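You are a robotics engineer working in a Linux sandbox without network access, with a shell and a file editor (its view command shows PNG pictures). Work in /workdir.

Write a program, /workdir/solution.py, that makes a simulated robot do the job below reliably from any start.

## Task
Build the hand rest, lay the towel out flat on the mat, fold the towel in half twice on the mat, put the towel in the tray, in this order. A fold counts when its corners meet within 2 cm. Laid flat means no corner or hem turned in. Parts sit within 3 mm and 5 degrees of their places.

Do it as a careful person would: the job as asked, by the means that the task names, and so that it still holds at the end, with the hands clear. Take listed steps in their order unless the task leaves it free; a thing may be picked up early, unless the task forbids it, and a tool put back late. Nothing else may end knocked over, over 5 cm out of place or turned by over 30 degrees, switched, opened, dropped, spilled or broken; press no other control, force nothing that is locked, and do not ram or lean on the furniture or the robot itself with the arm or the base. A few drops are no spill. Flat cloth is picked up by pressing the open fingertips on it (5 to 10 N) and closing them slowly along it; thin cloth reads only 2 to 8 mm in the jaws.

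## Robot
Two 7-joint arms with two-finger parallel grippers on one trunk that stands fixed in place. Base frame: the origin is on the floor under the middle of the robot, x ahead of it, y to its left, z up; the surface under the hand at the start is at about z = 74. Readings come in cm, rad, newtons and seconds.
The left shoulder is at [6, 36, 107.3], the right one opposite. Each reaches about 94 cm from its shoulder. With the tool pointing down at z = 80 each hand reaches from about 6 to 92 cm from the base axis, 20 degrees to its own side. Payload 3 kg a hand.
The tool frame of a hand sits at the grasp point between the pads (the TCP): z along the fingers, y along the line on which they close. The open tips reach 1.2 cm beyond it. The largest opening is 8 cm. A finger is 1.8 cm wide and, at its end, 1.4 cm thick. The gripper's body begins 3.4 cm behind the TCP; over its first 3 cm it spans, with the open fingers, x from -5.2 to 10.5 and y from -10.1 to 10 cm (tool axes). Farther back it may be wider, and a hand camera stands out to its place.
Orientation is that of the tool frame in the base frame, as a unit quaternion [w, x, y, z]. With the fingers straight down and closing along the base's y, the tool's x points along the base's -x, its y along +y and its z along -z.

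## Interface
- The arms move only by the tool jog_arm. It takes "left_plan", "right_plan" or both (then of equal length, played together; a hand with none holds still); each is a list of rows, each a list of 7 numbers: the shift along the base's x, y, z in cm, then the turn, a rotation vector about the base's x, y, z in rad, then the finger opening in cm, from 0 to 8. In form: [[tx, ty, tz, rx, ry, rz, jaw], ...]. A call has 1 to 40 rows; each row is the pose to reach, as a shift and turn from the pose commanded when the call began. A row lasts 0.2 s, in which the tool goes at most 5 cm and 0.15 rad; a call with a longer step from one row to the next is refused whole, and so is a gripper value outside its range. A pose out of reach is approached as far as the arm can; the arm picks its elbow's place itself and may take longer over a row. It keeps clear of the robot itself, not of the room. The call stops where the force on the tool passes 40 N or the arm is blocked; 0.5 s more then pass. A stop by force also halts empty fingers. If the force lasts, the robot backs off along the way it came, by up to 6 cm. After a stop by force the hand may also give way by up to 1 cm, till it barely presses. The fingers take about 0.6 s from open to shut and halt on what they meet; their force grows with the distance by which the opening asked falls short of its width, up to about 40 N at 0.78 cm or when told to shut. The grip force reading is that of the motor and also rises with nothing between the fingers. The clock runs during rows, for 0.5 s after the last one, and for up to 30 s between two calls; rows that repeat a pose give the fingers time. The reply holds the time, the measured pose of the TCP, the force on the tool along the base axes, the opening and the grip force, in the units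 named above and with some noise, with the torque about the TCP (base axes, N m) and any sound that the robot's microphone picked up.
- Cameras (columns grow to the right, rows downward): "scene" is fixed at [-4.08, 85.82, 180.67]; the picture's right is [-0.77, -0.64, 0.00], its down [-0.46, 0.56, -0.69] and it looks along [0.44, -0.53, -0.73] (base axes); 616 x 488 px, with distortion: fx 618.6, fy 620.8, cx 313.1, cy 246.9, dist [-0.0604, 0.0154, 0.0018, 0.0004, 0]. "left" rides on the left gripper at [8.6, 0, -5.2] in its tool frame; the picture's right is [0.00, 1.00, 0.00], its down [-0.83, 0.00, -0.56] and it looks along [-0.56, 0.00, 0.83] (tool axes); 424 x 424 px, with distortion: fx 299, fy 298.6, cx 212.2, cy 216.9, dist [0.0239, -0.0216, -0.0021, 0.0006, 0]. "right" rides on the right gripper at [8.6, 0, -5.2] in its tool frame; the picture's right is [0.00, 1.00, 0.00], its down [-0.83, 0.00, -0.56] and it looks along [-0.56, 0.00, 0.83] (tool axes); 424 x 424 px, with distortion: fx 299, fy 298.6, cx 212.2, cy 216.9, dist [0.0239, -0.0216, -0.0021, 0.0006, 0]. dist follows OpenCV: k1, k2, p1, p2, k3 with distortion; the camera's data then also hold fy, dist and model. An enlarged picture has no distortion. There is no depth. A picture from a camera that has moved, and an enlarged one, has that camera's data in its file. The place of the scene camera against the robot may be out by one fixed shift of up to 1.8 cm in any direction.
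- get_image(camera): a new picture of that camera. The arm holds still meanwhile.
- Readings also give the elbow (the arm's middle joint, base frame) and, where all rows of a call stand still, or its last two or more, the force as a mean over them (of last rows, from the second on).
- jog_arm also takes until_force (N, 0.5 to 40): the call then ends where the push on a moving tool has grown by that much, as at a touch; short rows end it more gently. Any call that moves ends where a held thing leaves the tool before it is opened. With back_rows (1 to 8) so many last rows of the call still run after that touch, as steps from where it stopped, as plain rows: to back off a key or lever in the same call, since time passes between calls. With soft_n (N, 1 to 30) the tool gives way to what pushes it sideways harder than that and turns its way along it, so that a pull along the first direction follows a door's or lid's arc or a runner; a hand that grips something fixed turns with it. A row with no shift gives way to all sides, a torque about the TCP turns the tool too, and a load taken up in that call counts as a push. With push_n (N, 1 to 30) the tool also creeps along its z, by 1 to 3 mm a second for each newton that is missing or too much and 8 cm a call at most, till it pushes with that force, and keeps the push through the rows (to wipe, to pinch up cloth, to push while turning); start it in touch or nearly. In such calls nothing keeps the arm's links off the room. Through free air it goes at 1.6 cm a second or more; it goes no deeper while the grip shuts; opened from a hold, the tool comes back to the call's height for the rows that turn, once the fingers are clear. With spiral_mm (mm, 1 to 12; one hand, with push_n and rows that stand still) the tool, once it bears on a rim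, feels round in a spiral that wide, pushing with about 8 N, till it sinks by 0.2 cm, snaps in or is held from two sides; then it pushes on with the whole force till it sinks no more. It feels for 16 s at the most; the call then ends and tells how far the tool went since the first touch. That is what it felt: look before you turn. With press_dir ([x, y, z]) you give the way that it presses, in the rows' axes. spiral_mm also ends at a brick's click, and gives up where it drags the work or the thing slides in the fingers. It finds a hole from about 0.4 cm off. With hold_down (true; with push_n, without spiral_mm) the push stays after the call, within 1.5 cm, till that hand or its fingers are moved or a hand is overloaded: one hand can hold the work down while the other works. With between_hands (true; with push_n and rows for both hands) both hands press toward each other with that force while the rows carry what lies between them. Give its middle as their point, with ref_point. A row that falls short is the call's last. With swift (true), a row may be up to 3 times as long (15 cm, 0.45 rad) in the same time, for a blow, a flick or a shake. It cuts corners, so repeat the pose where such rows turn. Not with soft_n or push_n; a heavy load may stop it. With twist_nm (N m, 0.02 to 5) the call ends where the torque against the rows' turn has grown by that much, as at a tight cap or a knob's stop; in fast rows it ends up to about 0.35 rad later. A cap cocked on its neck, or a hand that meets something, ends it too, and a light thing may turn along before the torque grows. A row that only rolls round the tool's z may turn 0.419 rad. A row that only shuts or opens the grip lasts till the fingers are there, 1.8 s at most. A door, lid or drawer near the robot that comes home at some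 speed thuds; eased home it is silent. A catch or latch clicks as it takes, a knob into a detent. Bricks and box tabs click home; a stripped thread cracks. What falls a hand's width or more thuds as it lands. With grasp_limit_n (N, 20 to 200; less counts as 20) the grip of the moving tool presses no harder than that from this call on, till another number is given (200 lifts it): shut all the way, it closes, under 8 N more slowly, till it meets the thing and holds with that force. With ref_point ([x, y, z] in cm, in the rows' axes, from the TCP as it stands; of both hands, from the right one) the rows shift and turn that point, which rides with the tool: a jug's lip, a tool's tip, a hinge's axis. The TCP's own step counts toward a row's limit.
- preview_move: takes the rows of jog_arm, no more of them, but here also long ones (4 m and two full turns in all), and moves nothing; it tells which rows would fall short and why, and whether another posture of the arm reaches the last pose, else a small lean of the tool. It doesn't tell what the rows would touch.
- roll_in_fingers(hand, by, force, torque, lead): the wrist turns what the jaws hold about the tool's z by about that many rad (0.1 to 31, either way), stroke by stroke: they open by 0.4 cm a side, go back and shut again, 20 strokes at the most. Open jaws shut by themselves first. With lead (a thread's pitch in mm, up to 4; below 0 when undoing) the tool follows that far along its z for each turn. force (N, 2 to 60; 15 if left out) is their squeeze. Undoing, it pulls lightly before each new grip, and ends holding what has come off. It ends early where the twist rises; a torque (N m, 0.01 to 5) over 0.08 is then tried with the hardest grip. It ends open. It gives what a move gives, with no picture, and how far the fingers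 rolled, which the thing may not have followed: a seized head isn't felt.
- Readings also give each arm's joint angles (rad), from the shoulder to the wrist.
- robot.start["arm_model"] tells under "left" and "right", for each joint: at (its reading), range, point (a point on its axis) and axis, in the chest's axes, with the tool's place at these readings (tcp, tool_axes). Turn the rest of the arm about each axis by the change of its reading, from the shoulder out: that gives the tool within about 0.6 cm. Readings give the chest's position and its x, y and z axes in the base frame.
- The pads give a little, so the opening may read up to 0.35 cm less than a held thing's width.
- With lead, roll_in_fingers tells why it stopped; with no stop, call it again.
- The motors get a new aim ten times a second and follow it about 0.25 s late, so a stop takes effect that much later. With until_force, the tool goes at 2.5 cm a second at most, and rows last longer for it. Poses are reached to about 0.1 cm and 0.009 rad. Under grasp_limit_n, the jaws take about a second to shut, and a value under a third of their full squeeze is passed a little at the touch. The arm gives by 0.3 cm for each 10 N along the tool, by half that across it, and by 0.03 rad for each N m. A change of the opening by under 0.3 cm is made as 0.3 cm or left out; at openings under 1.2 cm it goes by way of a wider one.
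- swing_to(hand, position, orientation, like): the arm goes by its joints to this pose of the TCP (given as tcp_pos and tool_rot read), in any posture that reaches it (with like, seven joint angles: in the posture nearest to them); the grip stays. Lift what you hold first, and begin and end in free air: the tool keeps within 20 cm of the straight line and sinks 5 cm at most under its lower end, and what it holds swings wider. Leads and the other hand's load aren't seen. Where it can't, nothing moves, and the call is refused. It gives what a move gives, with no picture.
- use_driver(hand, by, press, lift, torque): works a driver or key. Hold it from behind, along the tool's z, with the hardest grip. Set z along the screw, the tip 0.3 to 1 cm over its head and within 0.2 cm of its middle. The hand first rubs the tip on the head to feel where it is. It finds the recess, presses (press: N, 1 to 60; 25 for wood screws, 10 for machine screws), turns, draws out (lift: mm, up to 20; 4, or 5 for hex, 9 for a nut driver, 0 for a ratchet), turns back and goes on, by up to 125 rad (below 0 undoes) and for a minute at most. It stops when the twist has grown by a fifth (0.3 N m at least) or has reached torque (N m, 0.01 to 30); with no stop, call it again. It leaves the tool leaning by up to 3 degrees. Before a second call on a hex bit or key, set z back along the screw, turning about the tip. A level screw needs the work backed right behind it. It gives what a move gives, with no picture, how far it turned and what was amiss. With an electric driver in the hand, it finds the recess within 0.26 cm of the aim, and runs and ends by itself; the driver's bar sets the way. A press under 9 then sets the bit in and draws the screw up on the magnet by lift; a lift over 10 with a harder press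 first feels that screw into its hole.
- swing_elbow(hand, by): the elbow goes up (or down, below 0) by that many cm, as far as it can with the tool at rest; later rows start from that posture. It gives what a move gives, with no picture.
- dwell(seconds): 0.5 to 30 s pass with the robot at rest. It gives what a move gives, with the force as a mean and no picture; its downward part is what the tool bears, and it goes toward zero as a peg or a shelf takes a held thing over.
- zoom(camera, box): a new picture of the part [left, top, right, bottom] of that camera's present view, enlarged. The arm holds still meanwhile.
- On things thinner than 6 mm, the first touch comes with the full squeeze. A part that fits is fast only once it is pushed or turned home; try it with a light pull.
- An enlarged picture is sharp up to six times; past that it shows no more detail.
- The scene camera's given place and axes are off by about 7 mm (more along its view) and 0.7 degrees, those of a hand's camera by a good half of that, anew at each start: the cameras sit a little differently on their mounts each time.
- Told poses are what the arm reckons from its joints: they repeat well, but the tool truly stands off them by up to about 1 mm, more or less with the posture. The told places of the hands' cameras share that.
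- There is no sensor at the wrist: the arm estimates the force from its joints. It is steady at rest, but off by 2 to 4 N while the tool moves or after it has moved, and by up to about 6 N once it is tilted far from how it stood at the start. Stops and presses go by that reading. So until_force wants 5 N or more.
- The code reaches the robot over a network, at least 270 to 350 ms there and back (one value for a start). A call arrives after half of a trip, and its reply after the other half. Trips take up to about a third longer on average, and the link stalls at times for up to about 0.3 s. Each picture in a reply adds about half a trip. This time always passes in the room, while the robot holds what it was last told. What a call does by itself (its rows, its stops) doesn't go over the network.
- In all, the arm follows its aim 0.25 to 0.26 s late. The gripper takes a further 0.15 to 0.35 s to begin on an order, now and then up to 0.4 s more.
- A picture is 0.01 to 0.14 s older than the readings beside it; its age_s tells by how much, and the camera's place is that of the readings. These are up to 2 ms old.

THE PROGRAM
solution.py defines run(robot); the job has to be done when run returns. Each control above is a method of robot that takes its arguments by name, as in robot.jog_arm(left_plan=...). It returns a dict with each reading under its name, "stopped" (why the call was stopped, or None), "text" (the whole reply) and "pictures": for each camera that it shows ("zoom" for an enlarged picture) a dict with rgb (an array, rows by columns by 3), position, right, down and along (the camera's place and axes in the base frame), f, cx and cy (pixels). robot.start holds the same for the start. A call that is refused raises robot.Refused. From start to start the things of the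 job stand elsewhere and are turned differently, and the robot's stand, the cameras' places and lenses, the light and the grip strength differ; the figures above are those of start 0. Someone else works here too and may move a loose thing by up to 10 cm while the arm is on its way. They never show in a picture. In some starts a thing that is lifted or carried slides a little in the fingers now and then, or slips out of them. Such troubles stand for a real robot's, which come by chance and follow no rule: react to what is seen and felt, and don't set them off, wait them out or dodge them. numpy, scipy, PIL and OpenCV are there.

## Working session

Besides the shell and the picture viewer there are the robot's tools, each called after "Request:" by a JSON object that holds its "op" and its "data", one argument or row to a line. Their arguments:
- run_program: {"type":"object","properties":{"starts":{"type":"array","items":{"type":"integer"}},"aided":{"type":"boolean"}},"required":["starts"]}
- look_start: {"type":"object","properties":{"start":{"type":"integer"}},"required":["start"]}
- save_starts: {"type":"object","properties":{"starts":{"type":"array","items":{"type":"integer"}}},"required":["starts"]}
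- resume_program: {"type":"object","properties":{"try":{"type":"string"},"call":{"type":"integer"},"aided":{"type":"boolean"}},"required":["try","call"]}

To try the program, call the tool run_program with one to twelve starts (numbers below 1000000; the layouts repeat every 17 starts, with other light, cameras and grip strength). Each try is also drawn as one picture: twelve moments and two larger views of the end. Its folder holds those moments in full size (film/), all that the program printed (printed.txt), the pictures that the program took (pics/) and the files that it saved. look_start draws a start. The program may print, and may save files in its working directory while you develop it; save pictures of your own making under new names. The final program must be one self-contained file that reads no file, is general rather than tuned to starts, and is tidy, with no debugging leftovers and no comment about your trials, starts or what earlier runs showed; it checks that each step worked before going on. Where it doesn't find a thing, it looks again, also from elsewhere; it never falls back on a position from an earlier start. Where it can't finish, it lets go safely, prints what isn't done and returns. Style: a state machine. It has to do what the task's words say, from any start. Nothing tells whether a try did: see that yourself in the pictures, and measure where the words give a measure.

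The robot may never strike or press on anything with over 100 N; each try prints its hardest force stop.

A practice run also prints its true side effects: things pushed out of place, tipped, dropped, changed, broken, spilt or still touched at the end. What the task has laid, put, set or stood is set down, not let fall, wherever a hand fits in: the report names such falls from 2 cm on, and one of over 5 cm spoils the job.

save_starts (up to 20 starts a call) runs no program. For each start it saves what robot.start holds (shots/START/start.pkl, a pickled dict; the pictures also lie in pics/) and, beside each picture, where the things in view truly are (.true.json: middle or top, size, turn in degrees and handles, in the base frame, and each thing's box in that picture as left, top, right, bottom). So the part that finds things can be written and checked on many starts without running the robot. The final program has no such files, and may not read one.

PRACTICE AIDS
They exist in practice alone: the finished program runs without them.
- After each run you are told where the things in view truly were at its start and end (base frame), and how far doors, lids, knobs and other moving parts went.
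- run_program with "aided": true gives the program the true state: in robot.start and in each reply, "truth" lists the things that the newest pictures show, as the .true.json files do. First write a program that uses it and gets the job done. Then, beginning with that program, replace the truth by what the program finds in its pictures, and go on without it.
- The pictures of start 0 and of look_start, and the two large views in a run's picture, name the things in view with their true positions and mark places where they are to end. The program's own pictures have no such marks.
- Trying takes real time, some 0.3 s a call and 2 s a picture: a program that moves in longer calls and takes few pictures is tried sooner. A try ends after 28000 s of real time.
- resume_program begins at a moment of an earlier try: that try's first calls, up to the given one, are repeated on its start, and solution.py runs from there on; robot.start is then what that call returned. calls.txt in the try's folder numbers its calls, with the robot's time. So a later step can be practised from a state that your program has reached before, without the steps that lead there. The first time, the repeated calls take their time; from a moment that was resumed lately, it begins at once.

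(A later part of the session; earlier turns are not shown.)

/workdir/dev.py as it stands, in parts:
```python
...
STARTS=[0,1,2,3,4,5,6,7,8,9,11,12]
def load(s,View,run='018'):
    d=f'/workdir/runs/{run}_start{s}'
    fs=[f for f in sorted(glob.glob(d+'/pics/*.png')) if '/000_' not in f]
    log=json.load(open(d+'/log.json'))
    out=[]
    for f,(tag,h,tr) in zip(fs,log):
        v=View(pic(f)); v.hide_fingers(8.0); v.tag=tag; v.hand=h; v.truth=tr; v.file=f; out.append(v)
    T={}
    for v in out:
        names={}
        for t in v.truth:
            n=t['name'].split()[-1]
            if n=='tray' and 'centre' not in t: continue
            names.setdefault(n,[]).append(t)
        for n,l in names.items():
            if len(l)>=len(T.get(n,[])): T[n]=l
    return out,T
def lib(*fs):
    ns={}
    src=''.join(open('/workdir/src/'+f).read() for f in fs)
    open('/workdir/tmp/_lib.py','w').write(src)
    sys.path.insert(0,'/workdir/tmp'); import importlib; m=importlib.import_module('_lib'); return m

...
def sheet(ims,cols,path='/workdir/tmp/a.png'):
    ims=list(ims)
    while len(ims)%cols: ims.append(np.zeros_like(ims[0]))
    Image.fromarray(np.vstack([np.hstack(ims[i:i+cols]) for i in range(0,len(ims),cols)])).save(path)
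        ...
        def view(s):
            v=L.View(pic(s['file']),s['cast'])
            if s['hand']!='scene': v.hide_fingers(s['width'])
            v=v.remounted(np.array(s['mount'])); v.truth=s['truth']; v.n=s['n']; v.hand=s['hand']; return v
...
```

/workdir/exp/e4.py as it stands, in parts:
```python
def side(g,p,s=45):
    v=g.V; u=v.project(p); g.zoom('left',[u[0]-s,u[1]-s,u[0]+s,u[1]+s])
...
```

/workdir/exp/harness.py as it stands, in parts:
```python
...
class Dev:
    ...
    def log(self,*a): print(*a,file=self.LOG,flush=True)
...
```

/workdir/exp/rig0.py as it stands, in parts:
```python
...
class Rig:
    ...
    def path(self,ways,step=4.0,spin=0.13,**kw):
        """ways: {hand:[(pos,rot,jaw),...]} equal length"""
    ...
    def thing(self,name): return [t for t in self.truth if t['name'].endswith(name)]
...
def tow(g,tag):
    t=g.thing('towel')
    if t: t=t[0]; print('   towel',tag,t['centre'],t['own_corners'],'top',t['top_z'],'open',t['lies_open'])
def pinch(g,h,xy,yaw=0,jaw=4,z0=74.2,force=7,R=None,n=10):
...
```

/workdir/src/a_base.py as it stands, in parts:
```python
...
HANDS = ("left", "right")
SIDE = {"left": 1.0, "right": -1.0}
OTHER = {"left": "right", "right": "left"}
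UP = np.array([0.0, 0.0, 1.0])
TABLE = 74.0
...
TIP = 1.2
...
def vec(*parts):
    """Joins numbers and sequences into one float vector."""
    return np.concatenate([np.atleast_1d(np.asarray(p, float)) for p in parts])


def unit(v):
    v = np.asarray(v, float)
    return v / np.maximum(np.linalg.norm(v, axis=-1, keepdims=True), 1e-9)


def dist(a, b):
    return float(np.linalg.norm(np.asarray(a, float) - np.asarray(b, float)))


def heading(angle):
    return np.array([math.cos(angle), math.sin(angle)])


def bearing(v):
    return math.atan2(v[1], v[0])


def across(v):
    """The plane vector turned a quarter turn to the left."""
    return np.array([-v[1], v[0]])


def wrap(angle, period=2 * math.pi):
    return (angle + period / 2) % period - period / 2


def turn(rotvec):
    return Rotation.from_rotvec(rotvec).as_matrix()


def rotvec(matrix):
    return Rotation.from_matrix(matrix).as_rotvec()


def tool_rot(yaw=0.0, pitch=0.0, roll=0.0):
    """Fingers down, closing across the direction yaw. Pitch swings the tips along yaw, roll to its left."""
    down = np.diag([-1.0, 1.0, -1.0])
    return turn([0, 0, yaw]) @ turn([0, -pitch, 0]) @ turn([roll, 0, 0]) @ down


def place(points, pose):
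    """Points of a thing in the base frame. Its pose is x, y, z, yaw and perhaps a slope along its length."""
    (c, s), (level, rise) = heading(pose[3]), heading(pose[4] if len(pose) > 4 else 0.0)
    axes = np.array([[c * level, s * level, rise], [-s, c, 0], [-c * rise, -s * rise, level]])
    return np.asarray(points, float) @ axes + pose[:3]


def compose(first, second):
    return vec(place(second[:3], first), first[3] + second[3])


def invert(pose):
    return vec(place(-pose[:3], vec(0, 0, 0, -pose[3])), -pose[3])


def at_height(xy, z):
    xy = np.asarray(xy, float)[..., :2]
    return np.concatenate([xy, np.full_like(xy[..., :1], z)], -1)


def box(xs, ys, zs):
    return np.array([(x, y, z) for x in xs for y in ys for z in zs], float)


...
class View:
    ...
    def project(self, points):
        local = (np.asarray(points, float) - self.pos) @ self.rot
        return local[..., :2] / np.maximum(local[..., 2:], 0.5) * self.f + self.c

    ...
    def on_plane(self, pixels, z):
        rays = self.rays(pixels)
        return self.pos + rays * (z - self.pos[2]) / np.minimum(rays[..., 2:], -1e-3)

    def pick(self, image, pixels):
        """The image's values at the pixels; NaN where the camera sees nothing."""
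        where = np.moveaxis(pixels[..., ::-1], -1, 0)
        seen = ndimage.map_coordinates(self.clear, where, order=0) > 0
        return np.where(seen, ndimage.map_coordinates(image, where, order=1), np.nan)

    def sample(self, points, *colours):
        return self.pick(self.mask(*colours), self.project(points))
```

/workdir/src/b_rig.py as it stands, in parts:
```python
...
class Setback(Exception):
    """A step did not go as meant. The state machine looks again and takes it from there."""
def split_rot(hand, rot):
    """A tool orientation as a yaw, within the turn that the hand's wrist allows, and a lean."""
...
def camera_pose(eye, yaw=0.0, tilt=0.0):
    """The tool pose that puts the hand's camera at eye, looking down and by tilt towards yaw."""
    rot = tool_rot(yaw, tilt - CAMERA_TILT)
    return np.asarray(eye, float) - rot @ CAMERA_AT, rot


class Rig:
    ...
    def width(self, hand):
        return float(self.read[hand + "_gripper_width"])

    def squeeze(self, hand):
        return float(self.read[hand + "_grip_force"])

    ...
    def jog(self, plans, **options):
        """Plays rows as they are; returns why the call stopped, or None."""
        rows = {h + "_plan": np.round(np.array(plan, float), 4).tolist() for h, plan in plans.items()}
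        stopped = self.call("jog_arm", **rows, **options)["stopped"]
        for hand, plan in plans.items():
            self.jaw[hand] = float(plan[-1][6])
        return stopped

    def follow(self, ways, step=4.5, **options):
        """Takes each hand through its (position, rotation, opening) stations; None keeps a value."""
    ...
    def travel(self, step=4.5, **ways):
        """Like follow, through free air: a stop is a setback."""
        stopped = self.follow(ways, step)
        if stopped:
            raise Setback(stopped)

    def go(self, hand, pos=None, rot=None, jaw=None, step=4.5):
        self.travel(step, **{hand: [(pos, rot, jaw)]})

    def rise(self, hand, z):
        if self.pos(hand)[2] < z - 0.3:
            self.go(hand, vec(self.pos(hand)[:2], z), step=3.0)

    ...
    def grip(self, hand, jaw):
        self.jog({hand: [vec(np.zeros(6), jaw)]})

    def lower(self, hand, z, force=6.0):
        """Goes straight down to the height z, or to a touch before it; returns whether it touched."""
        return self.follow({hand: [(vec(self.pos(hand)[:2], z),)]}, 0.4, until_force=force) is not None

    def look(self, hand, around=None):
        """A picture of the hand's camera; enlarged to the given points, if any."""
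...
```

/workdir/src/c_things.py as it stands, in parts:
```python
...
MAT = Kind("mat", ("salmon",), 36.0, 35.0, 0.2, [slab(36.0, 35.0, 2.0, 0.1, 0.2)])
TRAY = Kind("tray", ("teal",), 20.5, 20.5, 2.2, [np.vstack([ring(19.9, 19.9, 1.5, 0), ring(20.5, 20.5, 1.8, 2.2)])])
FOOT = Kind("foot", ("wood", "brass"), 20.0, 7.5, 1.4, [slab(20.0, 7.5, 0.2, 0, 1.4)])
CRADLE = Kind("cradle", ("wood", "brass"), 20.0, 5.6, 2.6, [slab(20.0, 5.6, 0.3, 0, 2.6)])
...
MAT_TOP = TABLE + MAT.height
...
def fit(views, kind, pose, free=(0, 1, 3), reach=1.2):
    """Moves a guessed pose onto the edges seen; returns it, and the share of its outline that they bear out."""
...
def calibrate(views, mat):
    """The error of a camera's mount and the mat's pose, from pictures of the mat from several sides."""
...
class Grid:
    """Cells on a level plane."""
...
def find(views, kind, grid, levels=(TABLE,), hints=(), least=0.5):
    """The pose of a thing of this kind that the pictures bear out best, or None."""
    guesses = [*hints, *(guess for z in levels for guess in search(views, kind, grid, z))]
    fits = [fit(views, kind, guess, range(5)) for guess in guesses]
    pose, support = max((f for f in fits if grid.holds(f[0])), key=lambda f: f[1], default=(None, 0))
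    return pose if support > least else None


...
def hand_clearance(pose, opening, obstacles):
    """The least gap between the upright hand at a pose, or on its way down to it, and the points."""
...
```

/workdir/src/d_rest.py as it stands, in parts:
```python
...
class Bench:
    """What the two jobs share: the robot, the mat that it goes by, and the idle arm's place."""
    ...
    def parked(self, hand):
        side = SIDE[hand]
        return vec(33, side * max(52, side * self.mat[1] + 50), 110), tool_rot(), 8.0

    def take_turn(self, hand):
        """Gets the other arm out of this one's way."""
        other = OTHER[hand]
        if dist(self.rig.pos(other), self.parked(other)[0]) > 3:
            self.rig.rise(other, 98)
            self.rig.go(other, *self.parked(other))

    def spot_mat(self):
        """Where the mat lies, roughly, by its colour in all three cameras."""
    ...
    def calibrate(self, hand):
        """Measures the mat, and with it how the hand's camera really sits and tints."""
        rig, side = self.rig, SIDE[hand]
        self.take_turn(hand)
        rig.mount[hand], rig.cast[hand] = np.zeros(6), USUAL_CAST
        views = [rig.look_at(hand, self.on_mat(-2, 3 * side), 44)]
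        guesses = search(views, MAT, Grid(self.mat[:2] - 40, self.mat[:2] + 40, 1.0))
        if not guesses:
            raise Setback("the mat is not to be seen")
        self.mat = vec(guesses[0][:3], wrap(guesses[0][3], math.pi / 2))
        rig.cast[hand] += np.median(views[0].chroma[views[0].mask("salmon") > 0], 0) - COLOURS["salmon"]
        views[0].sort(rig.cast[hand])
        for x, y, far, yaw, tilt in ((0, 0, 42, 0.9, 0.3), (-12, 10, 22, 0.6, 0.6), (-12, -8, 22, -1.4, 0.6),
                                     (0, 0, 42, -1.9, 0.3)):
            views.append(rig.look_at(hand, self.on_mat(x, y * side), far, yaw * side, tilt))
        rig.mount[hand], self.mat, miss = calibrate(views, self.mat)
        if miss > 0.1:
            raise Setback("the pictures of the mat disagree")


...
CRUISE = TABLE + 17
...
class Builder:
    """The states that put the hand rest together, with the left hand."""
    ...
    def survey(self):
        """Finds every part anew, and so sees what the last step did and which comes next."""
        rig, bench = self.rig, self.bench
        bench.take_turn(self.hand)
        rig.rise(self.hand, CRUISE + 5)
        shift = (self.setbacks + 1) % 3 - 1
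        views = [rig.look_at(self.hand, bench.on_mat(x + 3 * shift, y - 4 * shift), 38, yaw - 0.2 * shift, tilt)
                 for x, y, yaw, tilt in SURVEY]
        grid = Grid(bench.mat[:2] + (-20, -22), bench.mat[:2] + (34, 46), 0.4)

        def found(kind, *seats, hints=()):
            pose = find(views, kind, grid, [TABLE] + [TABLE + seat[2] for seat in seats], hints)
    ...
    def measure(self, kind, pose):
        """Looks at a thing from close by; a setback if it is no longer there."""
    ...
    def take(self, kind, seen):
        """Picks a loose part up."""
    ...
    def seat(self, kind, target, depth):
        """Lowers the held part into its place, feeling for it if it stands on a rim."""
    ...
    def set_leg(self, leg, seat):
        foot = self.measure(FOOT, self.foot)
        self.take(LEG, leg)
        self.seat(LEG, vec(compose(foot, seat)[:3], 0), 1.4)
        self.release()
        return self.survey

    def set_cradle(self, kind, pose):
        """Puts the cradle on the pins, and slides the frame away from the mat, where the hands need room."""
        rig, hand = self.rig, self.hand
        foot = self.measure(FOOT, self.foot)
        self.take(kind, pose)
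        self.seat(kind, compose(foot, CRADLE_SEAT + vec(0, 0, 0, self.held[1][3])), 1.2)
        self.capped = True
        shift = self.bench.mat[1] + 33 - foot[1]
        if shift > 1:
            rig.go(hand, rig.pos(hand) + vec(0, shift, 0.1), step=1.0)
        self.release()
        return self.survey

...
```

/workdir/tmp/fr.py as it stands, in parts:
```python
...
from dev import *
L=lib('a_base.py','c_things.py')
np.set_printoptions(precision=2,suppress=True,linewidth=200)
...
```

```bash
cd /workdir && cat > src/c_towel.py <<'EOF'
# ---------------------------------------------------------------- seeing the towel

TOWEL = 29.5
LAYER = 0.43


@dataclass(eq=False)
class Corner:
    """A pointed place of the towel's outline. The less its doubt, the likelier it is one of the towel's own."""
    tip: np.ndarray
    inward: np.ndarray
    angle: float
    blunt: float
    rough: float
    creased: float
    view: View

    @property
    def doubt(self):
        return math.hypot((self.angle - 1.5) / 0.3, self.blunt / 0.4, self.rough / 0.08, self.creased / 0.06)


def straight_line(points):
    """The middle of some points, their direction from the first to the last, and their scatter about it."""
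    middle = points.mean(0)
    _, spread, axes = np.linalg.svd(points - middle, full_matrices=False)
    return middle, axes[0] * np.sign(axes[0] @ (points[-1] - points[0])), spread[1] / math.sqrt(len(points))


class Outline:
    """The edge of the towel in one picture, taken to lie at the height z, as points in counter-clockwise order."""

    STEP = 0.2

    def __init__(self, view, middle, radius, z=MAT_TOP + LAYER):
        grid = Grid(middle[:2] - radius, middle[:2] + radius, 0.12)
        self.view, self.z = view, z
        cover = view.sample(at_height(grid.xy, z), "purple")
        cloth = cv2.GaussianBlur(np.nan_to_num(cover), (0, 0), 1.0) > 0.5
        contours = cv2.findContours(np.uint8(cloth), cv2.RETR_EXTERNAL, cv2.CHAIN_APPROX_NONE)[0]
        cells = max(contours, key=cv2.contourArea, default=np.zeros((1, 1, 2), np.int32))
        self.area = cv2.contourArea(cells) * grid.cell ** 2
        if self.area < 8:
            raise Setback("the towel is not to be seen")
        cells = cells[:, 0, ::-1]
        points = ndimage.gaussian_filter1d(grid.xy[tuple(cells.T)], 1.0, axis=0, mode="wrap")
        hidden = ndimage.binary_dilation(np.isnan(cover), iterations=3, border_value=1)[tuple(cells.T)]
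        run = np.cumsum(np.linalg.norm(points - np.roll(points, 1, 0), axis=1))
        along = np.arange(0, run[-1], self.STEP)
        self.points = np.stack([np.interp(along, run, c, period=run[-1]) for c in points.T], -1)
        self.hidden = np.interp(along, run, hidden, period=run[-1]) > 0
        moments = cv2.moments(np.float32(self.points))
        self.middle = np.array([moments["m10"], moments["m01"]]) / moments["m00"]
        self.corners = self.find_corners()

    def depth(self, point):
        """How far inside the outline a point lies."""
        return cv2.pointPolygonTest(np.float32(self.points), (float(point[0]), float(point[1])), True)

    def find_corners(self):
        span = int(2.0 / self.STEP)
        ahead, behind = (unit(np.roll(self.points, k, 0) - self.points) for k in (-span, span))
        angles = np.arctan2((across(ahead.T).T * behind).sum(1), (ahead * behind).sum(1)) % (2 * math.pi)
        sharpest = (angles == ndimage.minimum_filter1d(angles, 2 * span - 1, mode="wrap")) & (angles < 2.3)
        seen = ~ndimage.maximum_filter1d(self.hidden, 2 * span + 1, mode="wrap")
        return sorted((self.corner_at(k) for k in np.flatnonzero(sharpest & seen)), key=lambda corner: corner.doubt)

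    def corner_at(self, index):
        steps = np.arange(int(0.7 / self.STEP), int(3.6 / self.STEP))
        (one, first, scatter), (two, second, other) = (
            straight_line(self.points.take(index + way * steps, 0, mode="wrap")) for way in (1, -1))
        meeting = one + first * np.linalg.lstsq(np.c_[first, -second], two - one, rcond=1e-3)[0][0]
        inward = unit(first + second)
        near = self.points.take(index + np.arange(-5, 6), 0, mode="wrap")
        tip = near[np.argmin(near @ inward)]
        weights = box(np.arange(0.6, 3.6, 0.25), np.arange(0.6, 3.6, 0.25), (1,))
        wedge = at_height(meeting + weights[:, :2] @ [first, second], self.z)
        light = np.nan_to_num(self.view.pick(self.view.light.mean(2), self.view.project(wedge)))
        creased = float(np.std(light - weights @ np.linalg.lstsq(weights, light, rcond=None)[0]))
        return Corner(tip, inward, math.acos(np.clip(first @ second, -1, 1)), dist(tip, meeting),
                      max(scatter, other), creased, self.view)

    def corner_near(self, point, reach):
        return min((c for c in self.corners if dist(c.tip, point[:2]) < reach),
                   key=lambda c: dist(c.tip, point[:2]), default=None)

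    def stray(self, start, end):
        """How far the outline strays from the straight line between two points."""
        return max(abs(self.depth(point)) for point in np.linspace(start, end, 20))

    def quad(self):
        """The outline's four main corners, counter-clockwise from the near right one; None if it has not four."""
        frame = cv2.boxPoints(cv2.minAreaRect(np.float32(self.points)))
        frame = sorted(frame, key=lambda point: bearing(point - self.middle))
        corners = [self.corner_near(point, 3.5) for point in frame]
        return None if None in corners or len(set(corners)) < 4 else corners


def sides(corners):
    """The lengths of the right, far, left and near side."""
    return np.array([dist(a.tip, b.tip) for a, b in zip(corners, corners[1:] + corners[:1])])


def lies_flat(outline):
    """Whether the outline is the whole square, with no corner or hem turned in."""
    corners = outline.quad()
    return (corners is not None and outline.area > 0.95 * TOWEL ** 2 and sides(corners).min() > TOWEL - 1.2
            and all(abs(c.angle - math.pi / 2) < 0.3 and c.blunt < 0.7 for c in corners)
            and all(outline.stray(a.tip, b.tip) < 1.1 for a, b in zip(corners, corners[1:] + corners[:1])))


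EOF
cat > tmp/tw.py <<'EOF'
import sys; sys.path.insert(0,'/workdir')
from dev import *
import time
L=lib('a_base.py','c_things.py','c_towel.py','b_rig.py')
np.set_printoptions(precision=2,suppress=True,linewidth=200)
def draw(v,o,true=()):
    im=v.rgb.copy()
    for u in v.project(L.at_height(o.points,o.z)): cv2.circle(im,tuple(int(round(x)) for x in u),0,(0,255,0),-1)
    for t in true: cv2.circle(im,tuple(int(round(x)) for x in v.project(t)),5,(255,255,0),1)
    for c in o.corners:
        u=v.project(L.at_height(c.tip,o.z)); cv2.putText(im,f'{c.doubt:.1f}',(int(u[0])+4,int(u[1])),0,0.45,(255,255,255),1)
    return im
if __name__=='__main__':
  ims=[]
  for s in STARTS:
    vs,T=load(s,L.View); v=[v for v in vs if v.tag=='heap'][0]
    t0=time.time(); o=L.Outline(v,L.vec(T['towel'][0]['centre']),40); 
    own=np.array(T['towel'][0]['own_corners'])
    for c in o.corners[:3]:
        k=np.argmin(np.linalg.norm(v.on_plane(v.project(own),o.z)[:,:2]-c.tip,axis=1))
        print(s,L.vec(c.doubt,c.angle,c.blunt,c.rough,c.creased),round(L.dist(v.on_plane(v.project(own[k]),o.z)[:2],c.tip),1),own[k,2],end=' | ')
    print(round(time.time()-t0,2))
    ims.append(draw(v,o,own)[184:,:340])
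  sheet(ims,4)
EOF
python3 tmp/tw.py
```

```text
0 [0.78 1.53 0.29 0.01 0.01] 0.4 75.7 | 0 [1.83 1.45 0.36 0.06 0.09] 0.6 74.8 | 0 [2.76 1.85 0.46 0.17 0.03] 10.7 74.7 | 0.14
1 [1.29 1.46 0.42 0.06 0.01] 4.3 74.8 | 1 [1.76 1.57 0.33 0.05 0.08] 3.3 77.6 | 1 [2.37 1.59 0.59 0.04 0.1 ] 11.8 77.6 | 0.1
2 [1.2  1.55 0.35 0.06 0.01] 4.1 74.5 | 2 [2.8  1.68 0.51 0.04 0.14] 12.6 77.4 | 2 [3.05 1.94 0.37 0.19 0.05] 0.4 74.5 | 0.1
3 [0.85 1.49 0.31 0.02 0.01] 0.6 74.9 | 3 [2.89 1.8  0.41 0.2  0.04] 3.1 74.3 | 3 [2.9  1.72 0.44 0.2  0.05] 5.4 75.2 | 0.11
4 [1.13 1.62 0.36 0.04 0.02] 0.3 74.3 | 4 [3.14 0.67 0.04 0.05 0.08] 0.8 75.1 | 4 [3.23 1.17 0.8  0.17 0.05] 0.4 74.7 | 0.1
5 [0.71 1.57 0.2  0.02 0.02] 0.5 74.6 | 5 [0.79 1.47 0.29 0.02 0.01] 0.7 74.6 | 5 [2.   1.71 0.27 0.14 0.01] 11.7 77.4 | 0.08
6 [1.4  1.51 0.42 0.07 0.02] 6.0 74.6 | 6 [2.93 1.8  0.2  0.05 0.16] 12.0 74.3 | 6 [3.14 1.02 0.09 0.19 0.08] 0.2 75.2 | 0.07
7 [0.83 1.47 0.3  0.02 0.01] 0.6 74.4 | 7 [1.13 1.6  0.3  0.05 0.03] 0.8 74.5 | 7 [2.1  1.59 0.64 0.09 0.05] 7.0 74.5 | 0.1
8 [0.67 1.57 0.16 0.03 0.01] 0.2 74.5 | 8 [0.75 1.45 0.23 0.03 0.01] 0.1 74.3 | 8 [1.34 1.39 0.44 0.05 0.02] 1.6 74.3 | 0.09
9 [0.82 1.46 0.25 0.03 0.02] 0.7 74.8 | 9 [1.6  1.33 0.51 0.05 0.03] 4.0 76.2 | 9 [1.87 1.83 0.28 0.08 0.05] 7.0 74.8 | 0.11
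11 [1.12 1.52 0.34 0.05 0.02] 6.5 75.6 | 11 [1.37 1.77 0.18 0.06 0.03] 0.5 74.3 | 11 [4.21 2.34 0.15 0.19 0.12] 4.3 74.3 | 0.1
12 [1.26 1.4  0.21 0.02 0.06] 0.5 74.3 | 12 [4.01 2.12 0.51 0.24 0.06] 8.1 74.3 | 12 [5.12 0.88 1.   0.23 0.16] 0.6 74.3 | 0.09
```

View /workdir/tmp/a.png

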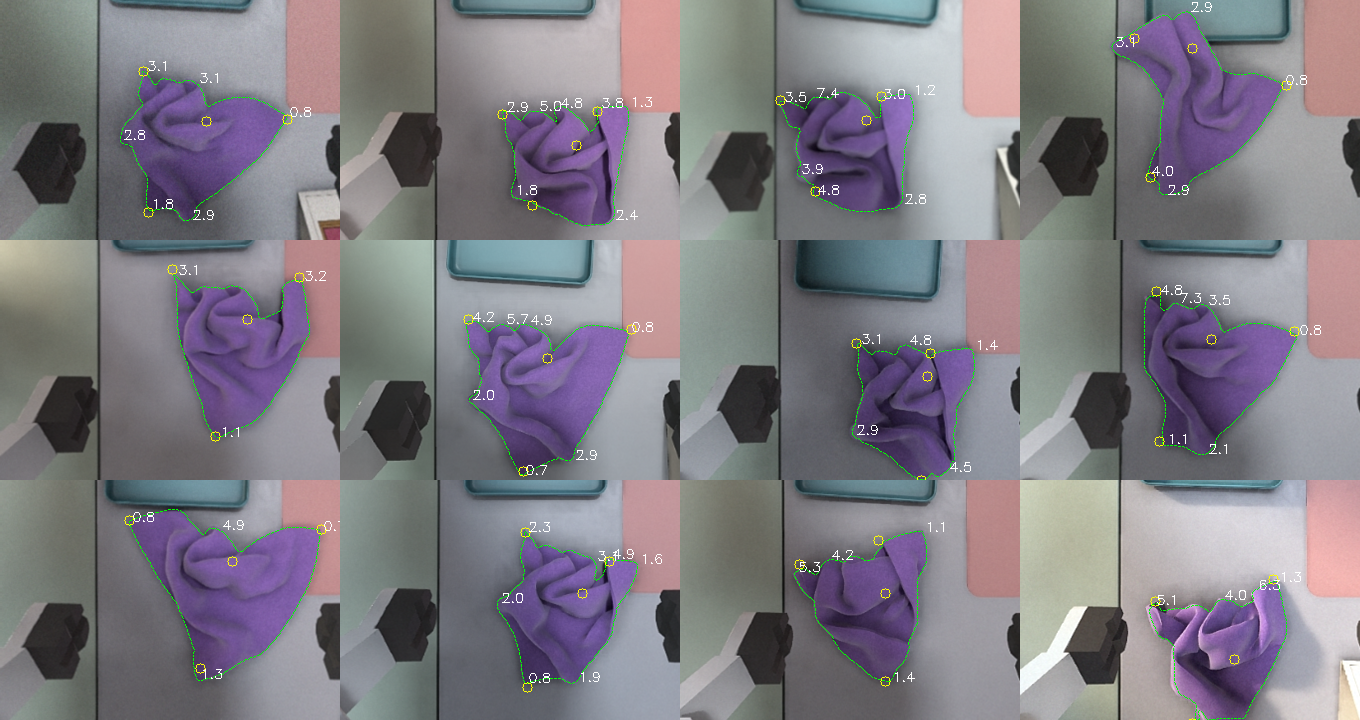

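```bash
cd /workdir
python3 - <<'EOF'
s=open('/workdir/src/d_rest.py').read()
s=s.replace('''        shift = self.bench.mat[1] + 33 - foot[1]
        if shift > 1:
            rig.go(hand, rig.pos(hand) + vec(0, shift, 0.1), step=1.0)
''','''        aside = vec(self.bench.on_mat(9, 38, TABLE + 0.1), -math.pi)
        way = [compose(pose, compose(invert(foot), rig.pose(hand))) for pose in np.linspace(foot, aside, 21)[1:]]
        rig.travel(1.0, **{hand: [(pose[:3], tool_rot(pose[3])) for pose in way]})
''')
s=s.replace('''        foot = self.measure(FOOT, self.foot)
        self.take(kind, pose)
        self.seat(kind, compose(foot, CRADLE''','''        foot = self.measure(FOOT, self.foot)[:4]
        self.take(kind, pose)
        self.seat(kind, compose(foot, CRADLE''')
s=s.replace('''    def take_turn(self, hand):
        """Gets the other arm out of this one's way."""
        other = OTHER[hand]
        if dist(self.rig.pos(other), self.parked(other)[0]) > 3:
            self.rig.rise(other, 98)
            self.rig.go(other, *self.parked(other))
''','''    def park(self, hand):
        """Gets an arm out of the other one's way."""
        if dist(self.rig.pos(hand), self.parked(hand)[0]) > 3:
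            self.rig.rise(hand, 98)
            self.rig.go(hand, *self.parked(hand))
''').replace("self.take_turn(hand)","self.park(OTHER[hand])").replace("bench.take_turn(self.hand)","bench.park(OTHER[self.hand])")
open('/workdir/src/d_rest.py','w').write(s)
EOF
cat > src/e_towel.py <<'EOF'
# ---------------------------------------------------------------- the towel

@dataclass(frozen=True)
class Pinch:
    """A way to pinch cloth up: the outer finger sweeps the edge towards the inner one, which stays put."""
    opening: float
    outside: float
    dip: float
    force: float
    bulk: float
    least: float


ONE_LAYER = Pinch(opening=3.0, outside=0.3, dip=0.0, force=7, bulk=0.6, least=0.12)
TWO_LAYERS = Pinch(opening=4.5, outside=0.4, dip=0.9, force=7, bulk=1.6, least=0.68)
PACKET = Pinch(opening=6.5, outside=0.5, dip=1.6, force=6, bulk=2.5, least=1.05)
BUNCH = Pinch(opening=5.0, outside=2.5, dip=0.0, force=7, bulk=5.0, least=0.12)
SHOULDER = {hand: vec(6, 36 * SIDE[hand]) for hand in HANDS}
REACH = 79.0
# A fold's arc: the share of the way, the height as a share of the way's length, and the hand's lean.
ARC = ((0.04, 0.075, 0), (0.2, 0.265, 0), (0.4, 0.42, 0.1), (0.55, 0.435, 0.2), (0.8, 0.245, 0.4),
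       (0.95, 0.075, 0.5), (1, 0, 0.5))


def leaning(towards, angle):
    """The turn that leans an upright hand's wrist in a direction."""
    return turn(vec(across(towards), 0) * angle)


def wrist_margin(hand, xy, yaw):
    """How much further the wrist could turn either way, with the upright tool at that place and yaw."""
    return 2.6 - abs(wrap(yaw - bearing(xy[:2] - SHOULDER[hand]) + 0.8 * SIDE[hand]))


def triangulate(corners):
    """The tip of a corner seen from two places, with its height."""
    def tips(z):
        return np.array([c.view.on_plane(c.view.project(at_height(c.tip, MAT_TOP + LAYER)), z) for c in corners])

    heights = np.arange(MAT_TOP + LAYER, TABLE + 6, 0.1)
    return tips(min(heights, key=lambda z: dist(*tips(z)) ** 2 + 0.02 * (z - heights[0]) ** 2))[-1]


class Folder:
    """The states that spread the towel, fold it and put it in the tray."""

    def __init__(self, bench):
        self.bench, self.rig = bench, bench.rig
        self.tray = None
        self.towel = None
        self.holding = {}
        self.trails = 0
        self.lays = 0
        self.setbacks = 0

    # ---- what is where

    def obstacles(self):
        """Points of the leaflet behind the mat and of the tray's rim."""
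        leaflet = place(box((20,), np.arange(-24, 30), np.arange(0, 27)), self.bench.mat)
        leaflet[:, 0] += 0.55 * (leaflet[:, 2] - TABLE)
        edge = np.linspace(-10, 10, 21)
        rim = np.vstack([box(edge, (-10, 10), (TRAY.height,)), box((-10, 10), edge, (TRAY.height,))])
        return np.vstack([leaflet, place(rim, self.tray)])

    def look_down(self, hand, xy, height=41):
        """A picture from over a place, or from as near to that as the arm comes."""
        self.rig.rise(hand, CRUISE + 5)
        eye = vec(min(xy[0], self.bench.mat[0] + 6), xy[1], TABLE + height)
        self.rig.go(hand, *camera_pose(eye, 0.0, 0.1 + math.atan2(xy[0] - eye[0], height)), 8.0)
        return self.rig.look(hand)

    def find_tray(self):
        self.bench.park("left")
        grid = Grid(self.bench.mat[:2] + (-30, -60), self.bench.mat[:2] + (30, 10), 0.5)
        views = []
        for x, y in ((-7, -31), (-3, -22), (-10, -38)):
            views.append(self.look_down("right", self.bench.on_mat(x, y), 36))
            pose = find(views, TRAY, grid)
            if pose is not None:
                pose = fit(views, TRAY, vec(pose[:2], TABLE, pose[3]))[0]
                self.tray = vec(pose[:3], wrap(pose[3], math.pi / 2))
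                self.note("found", TRAY, self.tray, "")
                return
        raise Setback("the tray is not to be seen")

    def overview(self, hand):
        """The towel's outline, looked for where it last was and then all over the table."""
        spots = [self.towel] + [self.bench.on_mat(x, y) for x, y in ((0, 0), (12, -30), (0, 22), (-8, -28))]
        for spot in spots:
            try:
                outline = Outline(self.look_down(hand, spot), spot, 40)
            except Setback:
                continue
            if dist(outline.middle, spot[:2]) > 7 or outline.hidden.any():
                outline = Outline(self.look_down(hand, outline.middle, 43), outline.middle, 40)
            self.towel = outline.middle
            self.note("outline", outline, None, "")
            return outline
        raise Setback("the towel is not to be seen")

    # ---- handling

    def aim(self, hand, edge, inward, pinch, swings=(0.0,)):
        """The cost, closing direction and yaw of the best way for a hand to pinch an edge; None if there is none."""
        options, obstacles = [], self.obstacles()
        for swing, face in product(swings, (1, -1)):
            along = heading(bearing(inward) + swing)
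            yaw = bearing(along) + face * SIDE[hand] * math.pi / 2
            pose = vec(edge[:2] + along * (pinch.opening / 2 - pinch.outside), MAT_TOP + 1.4, yaw)
            margin = wrist_margin(hand, pose, yaw)
            if margin > 0.05 and dist(pose[:2], SHOULDER[hand]) < REACH:
                if hand_clearance(pose, pinch.opening, obstacles) > 0:
                    options.append((abs(swing) + 0.9 * (face < 0) + max(0.0, 0.3 - margin), along, yaw))
        return min(options, key=lambda option: option[0], default=None)

    def aim_at(self, hand, corner):
        return self.aim(hand, corner.tip, corner.inward, ONE_LAYER, (0.0, -0.35, 0.35, -0.7, 0.7))

    def pinch(self, hand, edge, inward, yaw, pinch):
        """Presses the open fingertips on the cloth and closes them slowly along it."""
        rig, inward3 = self.rig, vec(inward, 0)
        inner = vec(edge[:2], MAT_TOP + pinch.dip) + inward3 * (pinch.opening - pinch.outside)

        def pose(opening):
            opening = max(opening, pinch.bulk)
            roll = leaning(-inward, min(0.3, math.asin(pinch.dip / (opening + 1.4))))
            return inner + roll @ (UP * TIP - inward3 * opening / 2), roll @ tool_rot(yaw)

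        pos, rot = pose(pinch.opening)
        raised = max(edge[2] - MAT_TOP, 0.4)
        rig.rise(hand, pos[2] + raised + 8)
        rig.travel(3.0, **{hand: [(pos + UP * (raised + 8), rot, pinch.opening), (pos + UP * (raised + 3),)]})
        if not rig.lower(hand, pos[2] - 2):
            raise Setback("the fingers found nothing to press on")
        for _ in range(5):
            opening = min(rig.width(hand), pinch.opening)
            pos, rot = pose(opening)
            steps = [opening] * 3 + list(np.arange(opening - 0.35, 1.19, -0.35)) + [0.0] * 3
            rows = [vec(pose(step)[0] - pos, rotvec(pose(step)[1] @ rot.T), step) for step in steps]
            if not rig.jog({hand: rows}, push_n=pinch.force, press_dir=[0, 0, -1]):
                break
        self.holding[hand] = bearing(inward) - yaw
        rig.grip(hand, 0.0)
        rig.go(hand, rig.pos(hand) + UP * 1.5 + inward3 * 0.2, step=1.0)
        self.note("pinched", None, rig.pos(hand), (hand, rig.width(hand), rig.squeeze(hand)))
        if rig.width(hand) < pinch.least:
            raise Setback("the pinch did not take the cloth")

    def pinch_corner(self, hand, corner):
        """Looks at a corner from close by and pinches it."""
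        rig = self.rig
        _, inward, yaw = self.aim_at(hand, corner)
        rig.rise(hand, CRUISE)
        rig.go(hand, vec(corner.tip + inward, CRUISE), tool_rot(yaw), ONE_LAYER.opening)
        again = Outline(rig.look(hand), corner.tip, 9).corner_near(corner.tip, 3.0)
        if again is None:
            raise Setback("the corner is not where it was")
        tip = triangulate([corner, again])
        self.note("corner", again, tip, hand)
        self.pinch(hand, tip, inward, yaw, ONE_LAYER)

    def carry(self, step, **ways):
        """Moves hands that hold the towel."""
        stopped = self.rig.follow(ways, step)
        if stopped or any(self.rig.width(hand) < 0.08 for hand in self.holding):
            raise Setback(stopped or "the towel has slipped out")

    def let_go(self, opening=4.0, away=(0, 0)):
        """Opens the fingers slowly, so that the pinched edge springs back, and lifts them off."""
        rig, ways = self.rig, {}
        for hand in self.holding:
            pos = rig.pos(hand)
            ways[hand] = [(None, None, jaw) for jaw in (*np.linspace(1.2, opening, 4), opening)]
            ways[hand] += [(pos + vec(away, 2),), (pos + vec(away, 12),)]
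        self.holding = {}
        if ways:
            rig.travel(3.0, **ways)

    # ---- spreading

    def begin(self):
        self.bench.calibrate("right")
        self.find_tray()
        self.towel = self.bench.on_mat(16, -28)
        return self.look_over

    def look_over(self):
        """Sees how the towel lies, and chooses what brings it nearer to lying flat."""
        self.bench.park("left")
        outline = self.overview("right")
        if lies_flat(outline) and self.well_placed(outline):
            return partial(self.fold_once, outline)
        pair = self.best_pair(outline) if self.lays < 4 else None
        if pair:
            return partial(self.take_pair, *pair)
        self.lays = 0
        return partial(self.lift, outline, lambda corner: corner.doubt)

    def well_placed(self, outline):
        tips = place(at_height([c.tip for c in outline.quad()], TABLE), invert(self.bench.mat))
        return np.all(np.abs(tips[:, :2]) < (MAT.length / 2, MAT.width / 2)) and tips[:, 0].max() < 15.3

    def best_pair(self, outline):
        """The left and right corner that most likely end one edge of the towel, if the hands can take them."""
        options = []
        for left, right in product([c for c in outline.corners if c.doubt < 2.2], repeat=2):
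            gap = left.tip - right.tip
            if 25 < np.linalg.norm(gap) < 31 and abs(wrap(bearing(gap) - math.pi / 2)) < 1.1:
                aims = self.aim_at("left", left), self.aim_at("right", right)
                if None not in aims:
                    cost = left.doubt + right.doubt + 0.3 * (aims[0][0] + aims[1][0])
                    cost += 0.3 * min(outline.stray(left.tip, right.tip), 4) + 0.3 * abs(np.linalg.norm(gap) - TOWEL)
                    options.append((cost, left, right))
        cost, *pair = min(options, key=lambda option: option[0], default=(math.inf,))
        return pair if cost < 4.8 else None

    def lift(self, outline, doubt):
        """Pinches the likeliest corner with the nearer hand, or else the middle of the heap."""
        options = []
        for hand, corner in product(HANDS, outline.corners):
            aim = self.aim_at(hand, corner)
            if aim and SIDE[hand] * (corner.tip[1] - self.bench.mat[1]) > -18:
                options.append((doubt(corner) + 0.2 * aim[0] + dist(corner.tip, SHOULDER[hand]) / 100, hand, corner))
        _, hand, corner = min(options, key=lambda option: option[0], default=(0, None, None))
        if corner is not None and self.setbacks % 3 < 2:
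            self.bench.park(OTHER[hand])
            self.pinch_corner(hand, corner)
        else:
            hand = min(HANDS, key=lambda h: dist(outline.middle, SHOULDER[h]))
            spots = [p + (outline.middle - p) * share for p in outline.points[::15] for share in (0.3, 0.6, 1.0)]
            aims = [(spot, self.aim(hand, spot, vec(0, 1), BUNCH, (0.0, -0.8, 0.8, 1.6))) for spot in spots]
            spot, aim = max((a for a in aims if a[1]), key=lambda a: outline.depth(a[0]), default=(None, None))
            if aim is None:
                raise Setback("the towel is out of reach")
            self.bench.park(OTHER[hand])
            self.pinch(hand, vec(spot, TABLE + 7), *aim[1:], BUNCH)
        return partial(self.trail, hand)

    def trail(self, hand):
        """Lets the towel hang from one hand and draws it down across the mat, which lays other corners bare."""
        rig, side, on_mat = self.rig, SIDE[hand], self.bench.on_mat
        top, pos = TABLE + 43, rig.pos(hand)
        start, end = on_mat(10, -10 * side, top), on_mat(-17, 17 * side, TABLE + 6.5)
        lane = unit((end - start)[:2])
        rot = leaning(lane, 0.5) @ tool_rot(side * (-0.77, -2.34, 0.6)[self.trails % 3])
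        self.note("trail", None, None, (hand, self.trails % 3))
        self.trails += 1
        over = vec(min(pos[0], start[0] - 4), pos[1], top)
        self.carry(3.0, **{hand: [(vec(pos[:2], max(pos[2], CRUISE + 4)),), (over, rot), (start,)]})
        self.towel = on_mat(0, 0)
        self.carry(2.0, **{hand: [(start,)] * 4 + [(start + vec(lane * 7, -5),), (end,)]})
        return partial(self.regrasp, hand)

    def regrasp(self, hand):
        """With one corner in hand, takes a neighbouring one; with any other point, changes to a corner."""
        rig, free = self.rig, OTHER[hand]
        held = rig.pos(hand)[:2]
        outline = Outline(self.look_down(free, self.bench.on_mat(2, -4 * SIDE[hand])), self.towel, 40)
        length = np.linalg.norm(outline.points - held, axis=1).max()
        self.note("outline", outline, held, length)
        if length < 33:
            self.bench.park(free)
            self.carry(2.0, **{hand: [(vec(held, TABLE + 5), tool_rot(rig.yaw(hand)))]})
            self.let_go()
            self.bench.park(hand)
            return partial(self.lift, self.overview(free), lambda c: 0.5 * c.doubt - 0.25 * dist(c.tip, held))
        options = [c for c in outline.corners if 22 < dist(c.tip, held) < 30 and c.doubt < 2.2
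                   and SIDE[hand] * (held - c.tip)[1] > 6 and self.aim_at(free, c)]
        if not options:
            self.bench.park(free)
            return partial(self.trail, hand)
        self.pinch_corner(free, options[0])
        return partial(self.lay_out, np.sign(across(unit(rig.pos("left") - rig.pos("right"))[:2]) @ options[0].inward))

    def take_pair(self, left, right):
        self.bench.park("right")
        self.pinch_corner("left", left)
        self.pinch_corner("right", right)
        return partial(self.lay_out, np.sign(across(left.tip - right.tip) @ (left.inward + right.inward)))

    def lay_out(self, way):
        """Hangs the towel between the hands and draws it onto the mat, away from the robot (1) or towards it."""
        rig, on_mat = self.rig, self.bench.on_mat
        self.lays += 1
        gap = (rig.pos("left") - rig.pos("right"))[:2]
        middle = (rig.pos("left") + rig.pos("right")) / 2
        half = min(np.linalg.norm(gap) / 2, 12.5)
        start = on_mat(-1.2 - 18.5 * way, 0, TABLE + 31.5)
        ways = {}
        for hand in HANDS:
            side = SIDE[hand]
            yaws = [bearing(vec(-way, -side)) - self.holding[hand] + extra for extra in (0, math.pi)]
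            last = next((yaw for yaw in yaws if wrist_margin(hand, on_mat(0, 13 * side), yaw) > 0.25), yaws[1])
            yaws = np.linspace(rig.yaw(hand), split_rot(hand, tool_rot(last))[0], 9)
            angles = np.linspace(bearing(gap), math.pi / 2, 9)
            path = np.linspace(vec(middle[:2], CRUISE - 5), vec(0.7 * start[:2] + 0.3 * middle[:2], start[2] + 2), 9)
            ways[hand] = [(at + side * half * vec(heading(angle), 0), tool_rot(yaw))
                          for at, angle, yaw in zip(path, angles, yaws)] + [(start + vec(0, side * half, 0),)]
        self.carry(3.0, **ways)
        taut = rig.follow({h: [(start + vec(0, SIDE[h] * 13.3, 0),)] for h in HANDS}, 0.2, until_force=6)
        half = dist(rig.pos("left"), rig.pos("right")) / 2 - (0.4 if taut else 0.0)
        self.note("lay", None, vec(way, half, rig.width("left"), rig.width("right")), taut is not None)
        path = ((-18.5, 31.5), (-18.5, 30), (-11, 26), (9, 5), (13.2, 3.5))
        self.carry(2.0, **{h: [(on_mat(-1.2 + x * way, SIDE[h] * half, TABLE + z),) for x, z in path] for h in HANDS})
        self.towel = on_mat(-1, 0)
        self.let_go()
        return self.look_over

    # ---- folding

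    def fold_over(self, goals, along):
        """Takes the pinched edge in an arc to where it is to lie, and lets go."""
        ways = {}
        for hand, goal in goals.items():
            start, yaw = self.rig.pos(hand), self.rig.yaw(hand)
            ways[hand] = [(start + (goal - start) * share + UP * height * dist(start, goal),
                           leaning(along, lean) @ tool_rot(yaw)) for share, height, lean in ARC]
        self.carry(2.0, **ways)
        self.let_go(3.5, 2 * along)

    def fold_once(self, outline):
        """Lays the far edge on the near one, with both hands."""
        near_right, far_right, far_left, near_left = (corner.tip for corner in outline.quad())
        hem = unit(far_left - far_right)
        along, goals = across(hem), {}
        self.bench.park("right")
        for hand, far, near in (("left", far_left, near_left), ("right", far_right, near_right)):
            inset = -SIDE[hand] * 1.6 * hem
            self.pinch(hand, vec(far + inset, MAT_TOP), along, bearing(along) + SIDE[hand] * math.pi / 2, ONE_LAYER)
            goals[hand] = vec(near + inset - 2.0 * along, MAT_TOP + 3.1)
        self.fold_over(goals, along)
        self.towel = (3 * (near_left + near_right) + far_left + far_right) / 8
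        return self.check_once

    def check_once(self):
        self.bench.park("left")
        outline = self.overview("right")
        corners = outline.quad()
        if corners is None or np.abs(sides(corners) - (15.0, TOWEL, 15.0, TOWEL)).max() > 1.5:
            raise Setback("the first fold is not true")
        return partial(self.fold_twice, outline)

    def fold_twice(self, outline):
        """Lays the left end on the right one."""
        near_right, far_right, far_left, near_left = (corner.tip for corner in outline.quad())
        left, right = (near_left + far_left) / 2, (near_right + far_right) / 2
        along = unit(right - left)
        self.bench.park("right")
        self.pinch("left", vec(left, MAT_TOP + LAYER), along, bearing(along) + math.pi / 2, TWO_LAYERS)
        self.fold_over({"left": vec(right - 3.0 * along, MAT_TOP + 4.4)}, along)
        self.towel = (3 * right + left) / 4
        return self.check_twice

    def check_twice(self):
        self.bench.park("left")
        outline = self.overview("right")
        return None

    def recover(self):
        rig = self.rig
        self.setbacks += 1
        held = [hand for hand in self.holding if rig.width(hand) > 0.08]
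        if held and rig.pos(held[0])[2] > TABLE + 8:
            middle = np.mean([rig.pos(hand) for hand in self.holding], 0)
            shift = self.bench.on_mat(-4, 0, TABLE + 8) - middle
            rig.follow({hand: [(rig.pos(hand) + shift, tool_rot(rig.yaw(hand)))] for hand in self.holding}, 2.0)
            self.towel = self.bench.on_mat(0, 0)
        self.let_go()
        for hand in HANDS:
            rig.rise(hand, CRUISE)
        return self.look_over if self.towel is not None else self.begin

    def note(self, *a):
        pass


EOF
cat >> exp/harness.py <<'EOF'
    def towel(self):
        t=[t for t in self.rig.read.get('truth') or [] if t['name']=='towel']
        return t[0] if t else None
    def tnote(self,tag,thing,pose,x):
        t=self.towel(); own=np.array(t['own_corners']) if t else None
        def err(c): return round(float(np.linalg.norm(c.view.on_plane(c.view.project(own),74.63)[:,:2]-c.tip,axis=1).min()),1) if t else None
        if tag=='outline':
            q=thing.quad()
            self.log(' ',self.n,'outline area',round(thing.area),'open',t and t['lies_open'],'len',x and round(x,1),'sides',q and sides(q),
                ' '.join(f"(d{c.doubt:.1f} e{err(c)}"+(f" r{dist(c.tip,pose):.0f})" if pose is not None else ")") for c in thing.corners[:5]))
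            if t and (t['lies_open']>0.9 or 'check' in self.state): self.log('      own',own.tolist())
        elif tag=='corner':
            e=(pose-own)[np.argmin(np.linalg.norm(own-pose,axis=1))] if t else None
            self.log(' ',self.n,'corner',x,pose,'doubt',round(thing.doubt,1),'err',e)
        else: self.note(tag,thing,pose if pose is not None else '',x)
EOF
cat > exp/t_all.py <<'EOF'
def drive(D,job,state,limit,steps):
    rig=D.rig
    while state and job.setbacks<limit and steps:
        steps-=1; D.state=getattr(state,'func',state).__name__
        D.log(D.state,D.n,rig.read['time_s'])
        try: state=state()
        except Setback as e:
            D.log('SETBACK',D.n,e); print('SETBACK',D.n,str(e)[:60]); state=job.recover
    print('end',state and 'UNFINISHED',D.n,rig.read['time_s'],round(time.time()-D.t0))
def run(robot):
    bench=Bench(robot); rig=bench.rig; D=Dev(rig); b=Builder(bench); b.note=D.note
    bench.spot_mat(); bench.calibrate('left'); D.log('mat',bench.mat,rig.mount['left'])
    drive(D,b,b.survey,5,36)
    f=Folder(bench); f.note=D.tnote; f.trails=int(abs(robot.start['left_tcp_pos'][0])*100)%3
    drive(D,f,f.begin,5,28)
EOF
cat > mk.sh <<'EOF'
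#!/bin/bash
cd /workdir; cat src/a_base.py src/c_things.py src/c_towel.py src/b_rig.py src/d_rest.py src/e_towel.py "$@" > solution.py; python3 -m py_compile solution.py
EOF
./mk.sh exp/harness.py exp/t_all.py; python3 -m pyflakes solution.py 2>&1 | head
```

```text
python3.13: No module named pyflakes
```

```bash
cd /workdir && sed -i 's/aside = vec(self.bench.on_mat(9, 38, TABLE + 0.1), -math.pi)/aside = vec(self.bench.on_mat(9, 38, TABLE + 0.1), -2.9)/' src/d_rest.py && ./mk.sh exp/harness.py exp/t_all.py
```

```text
(no output)
```

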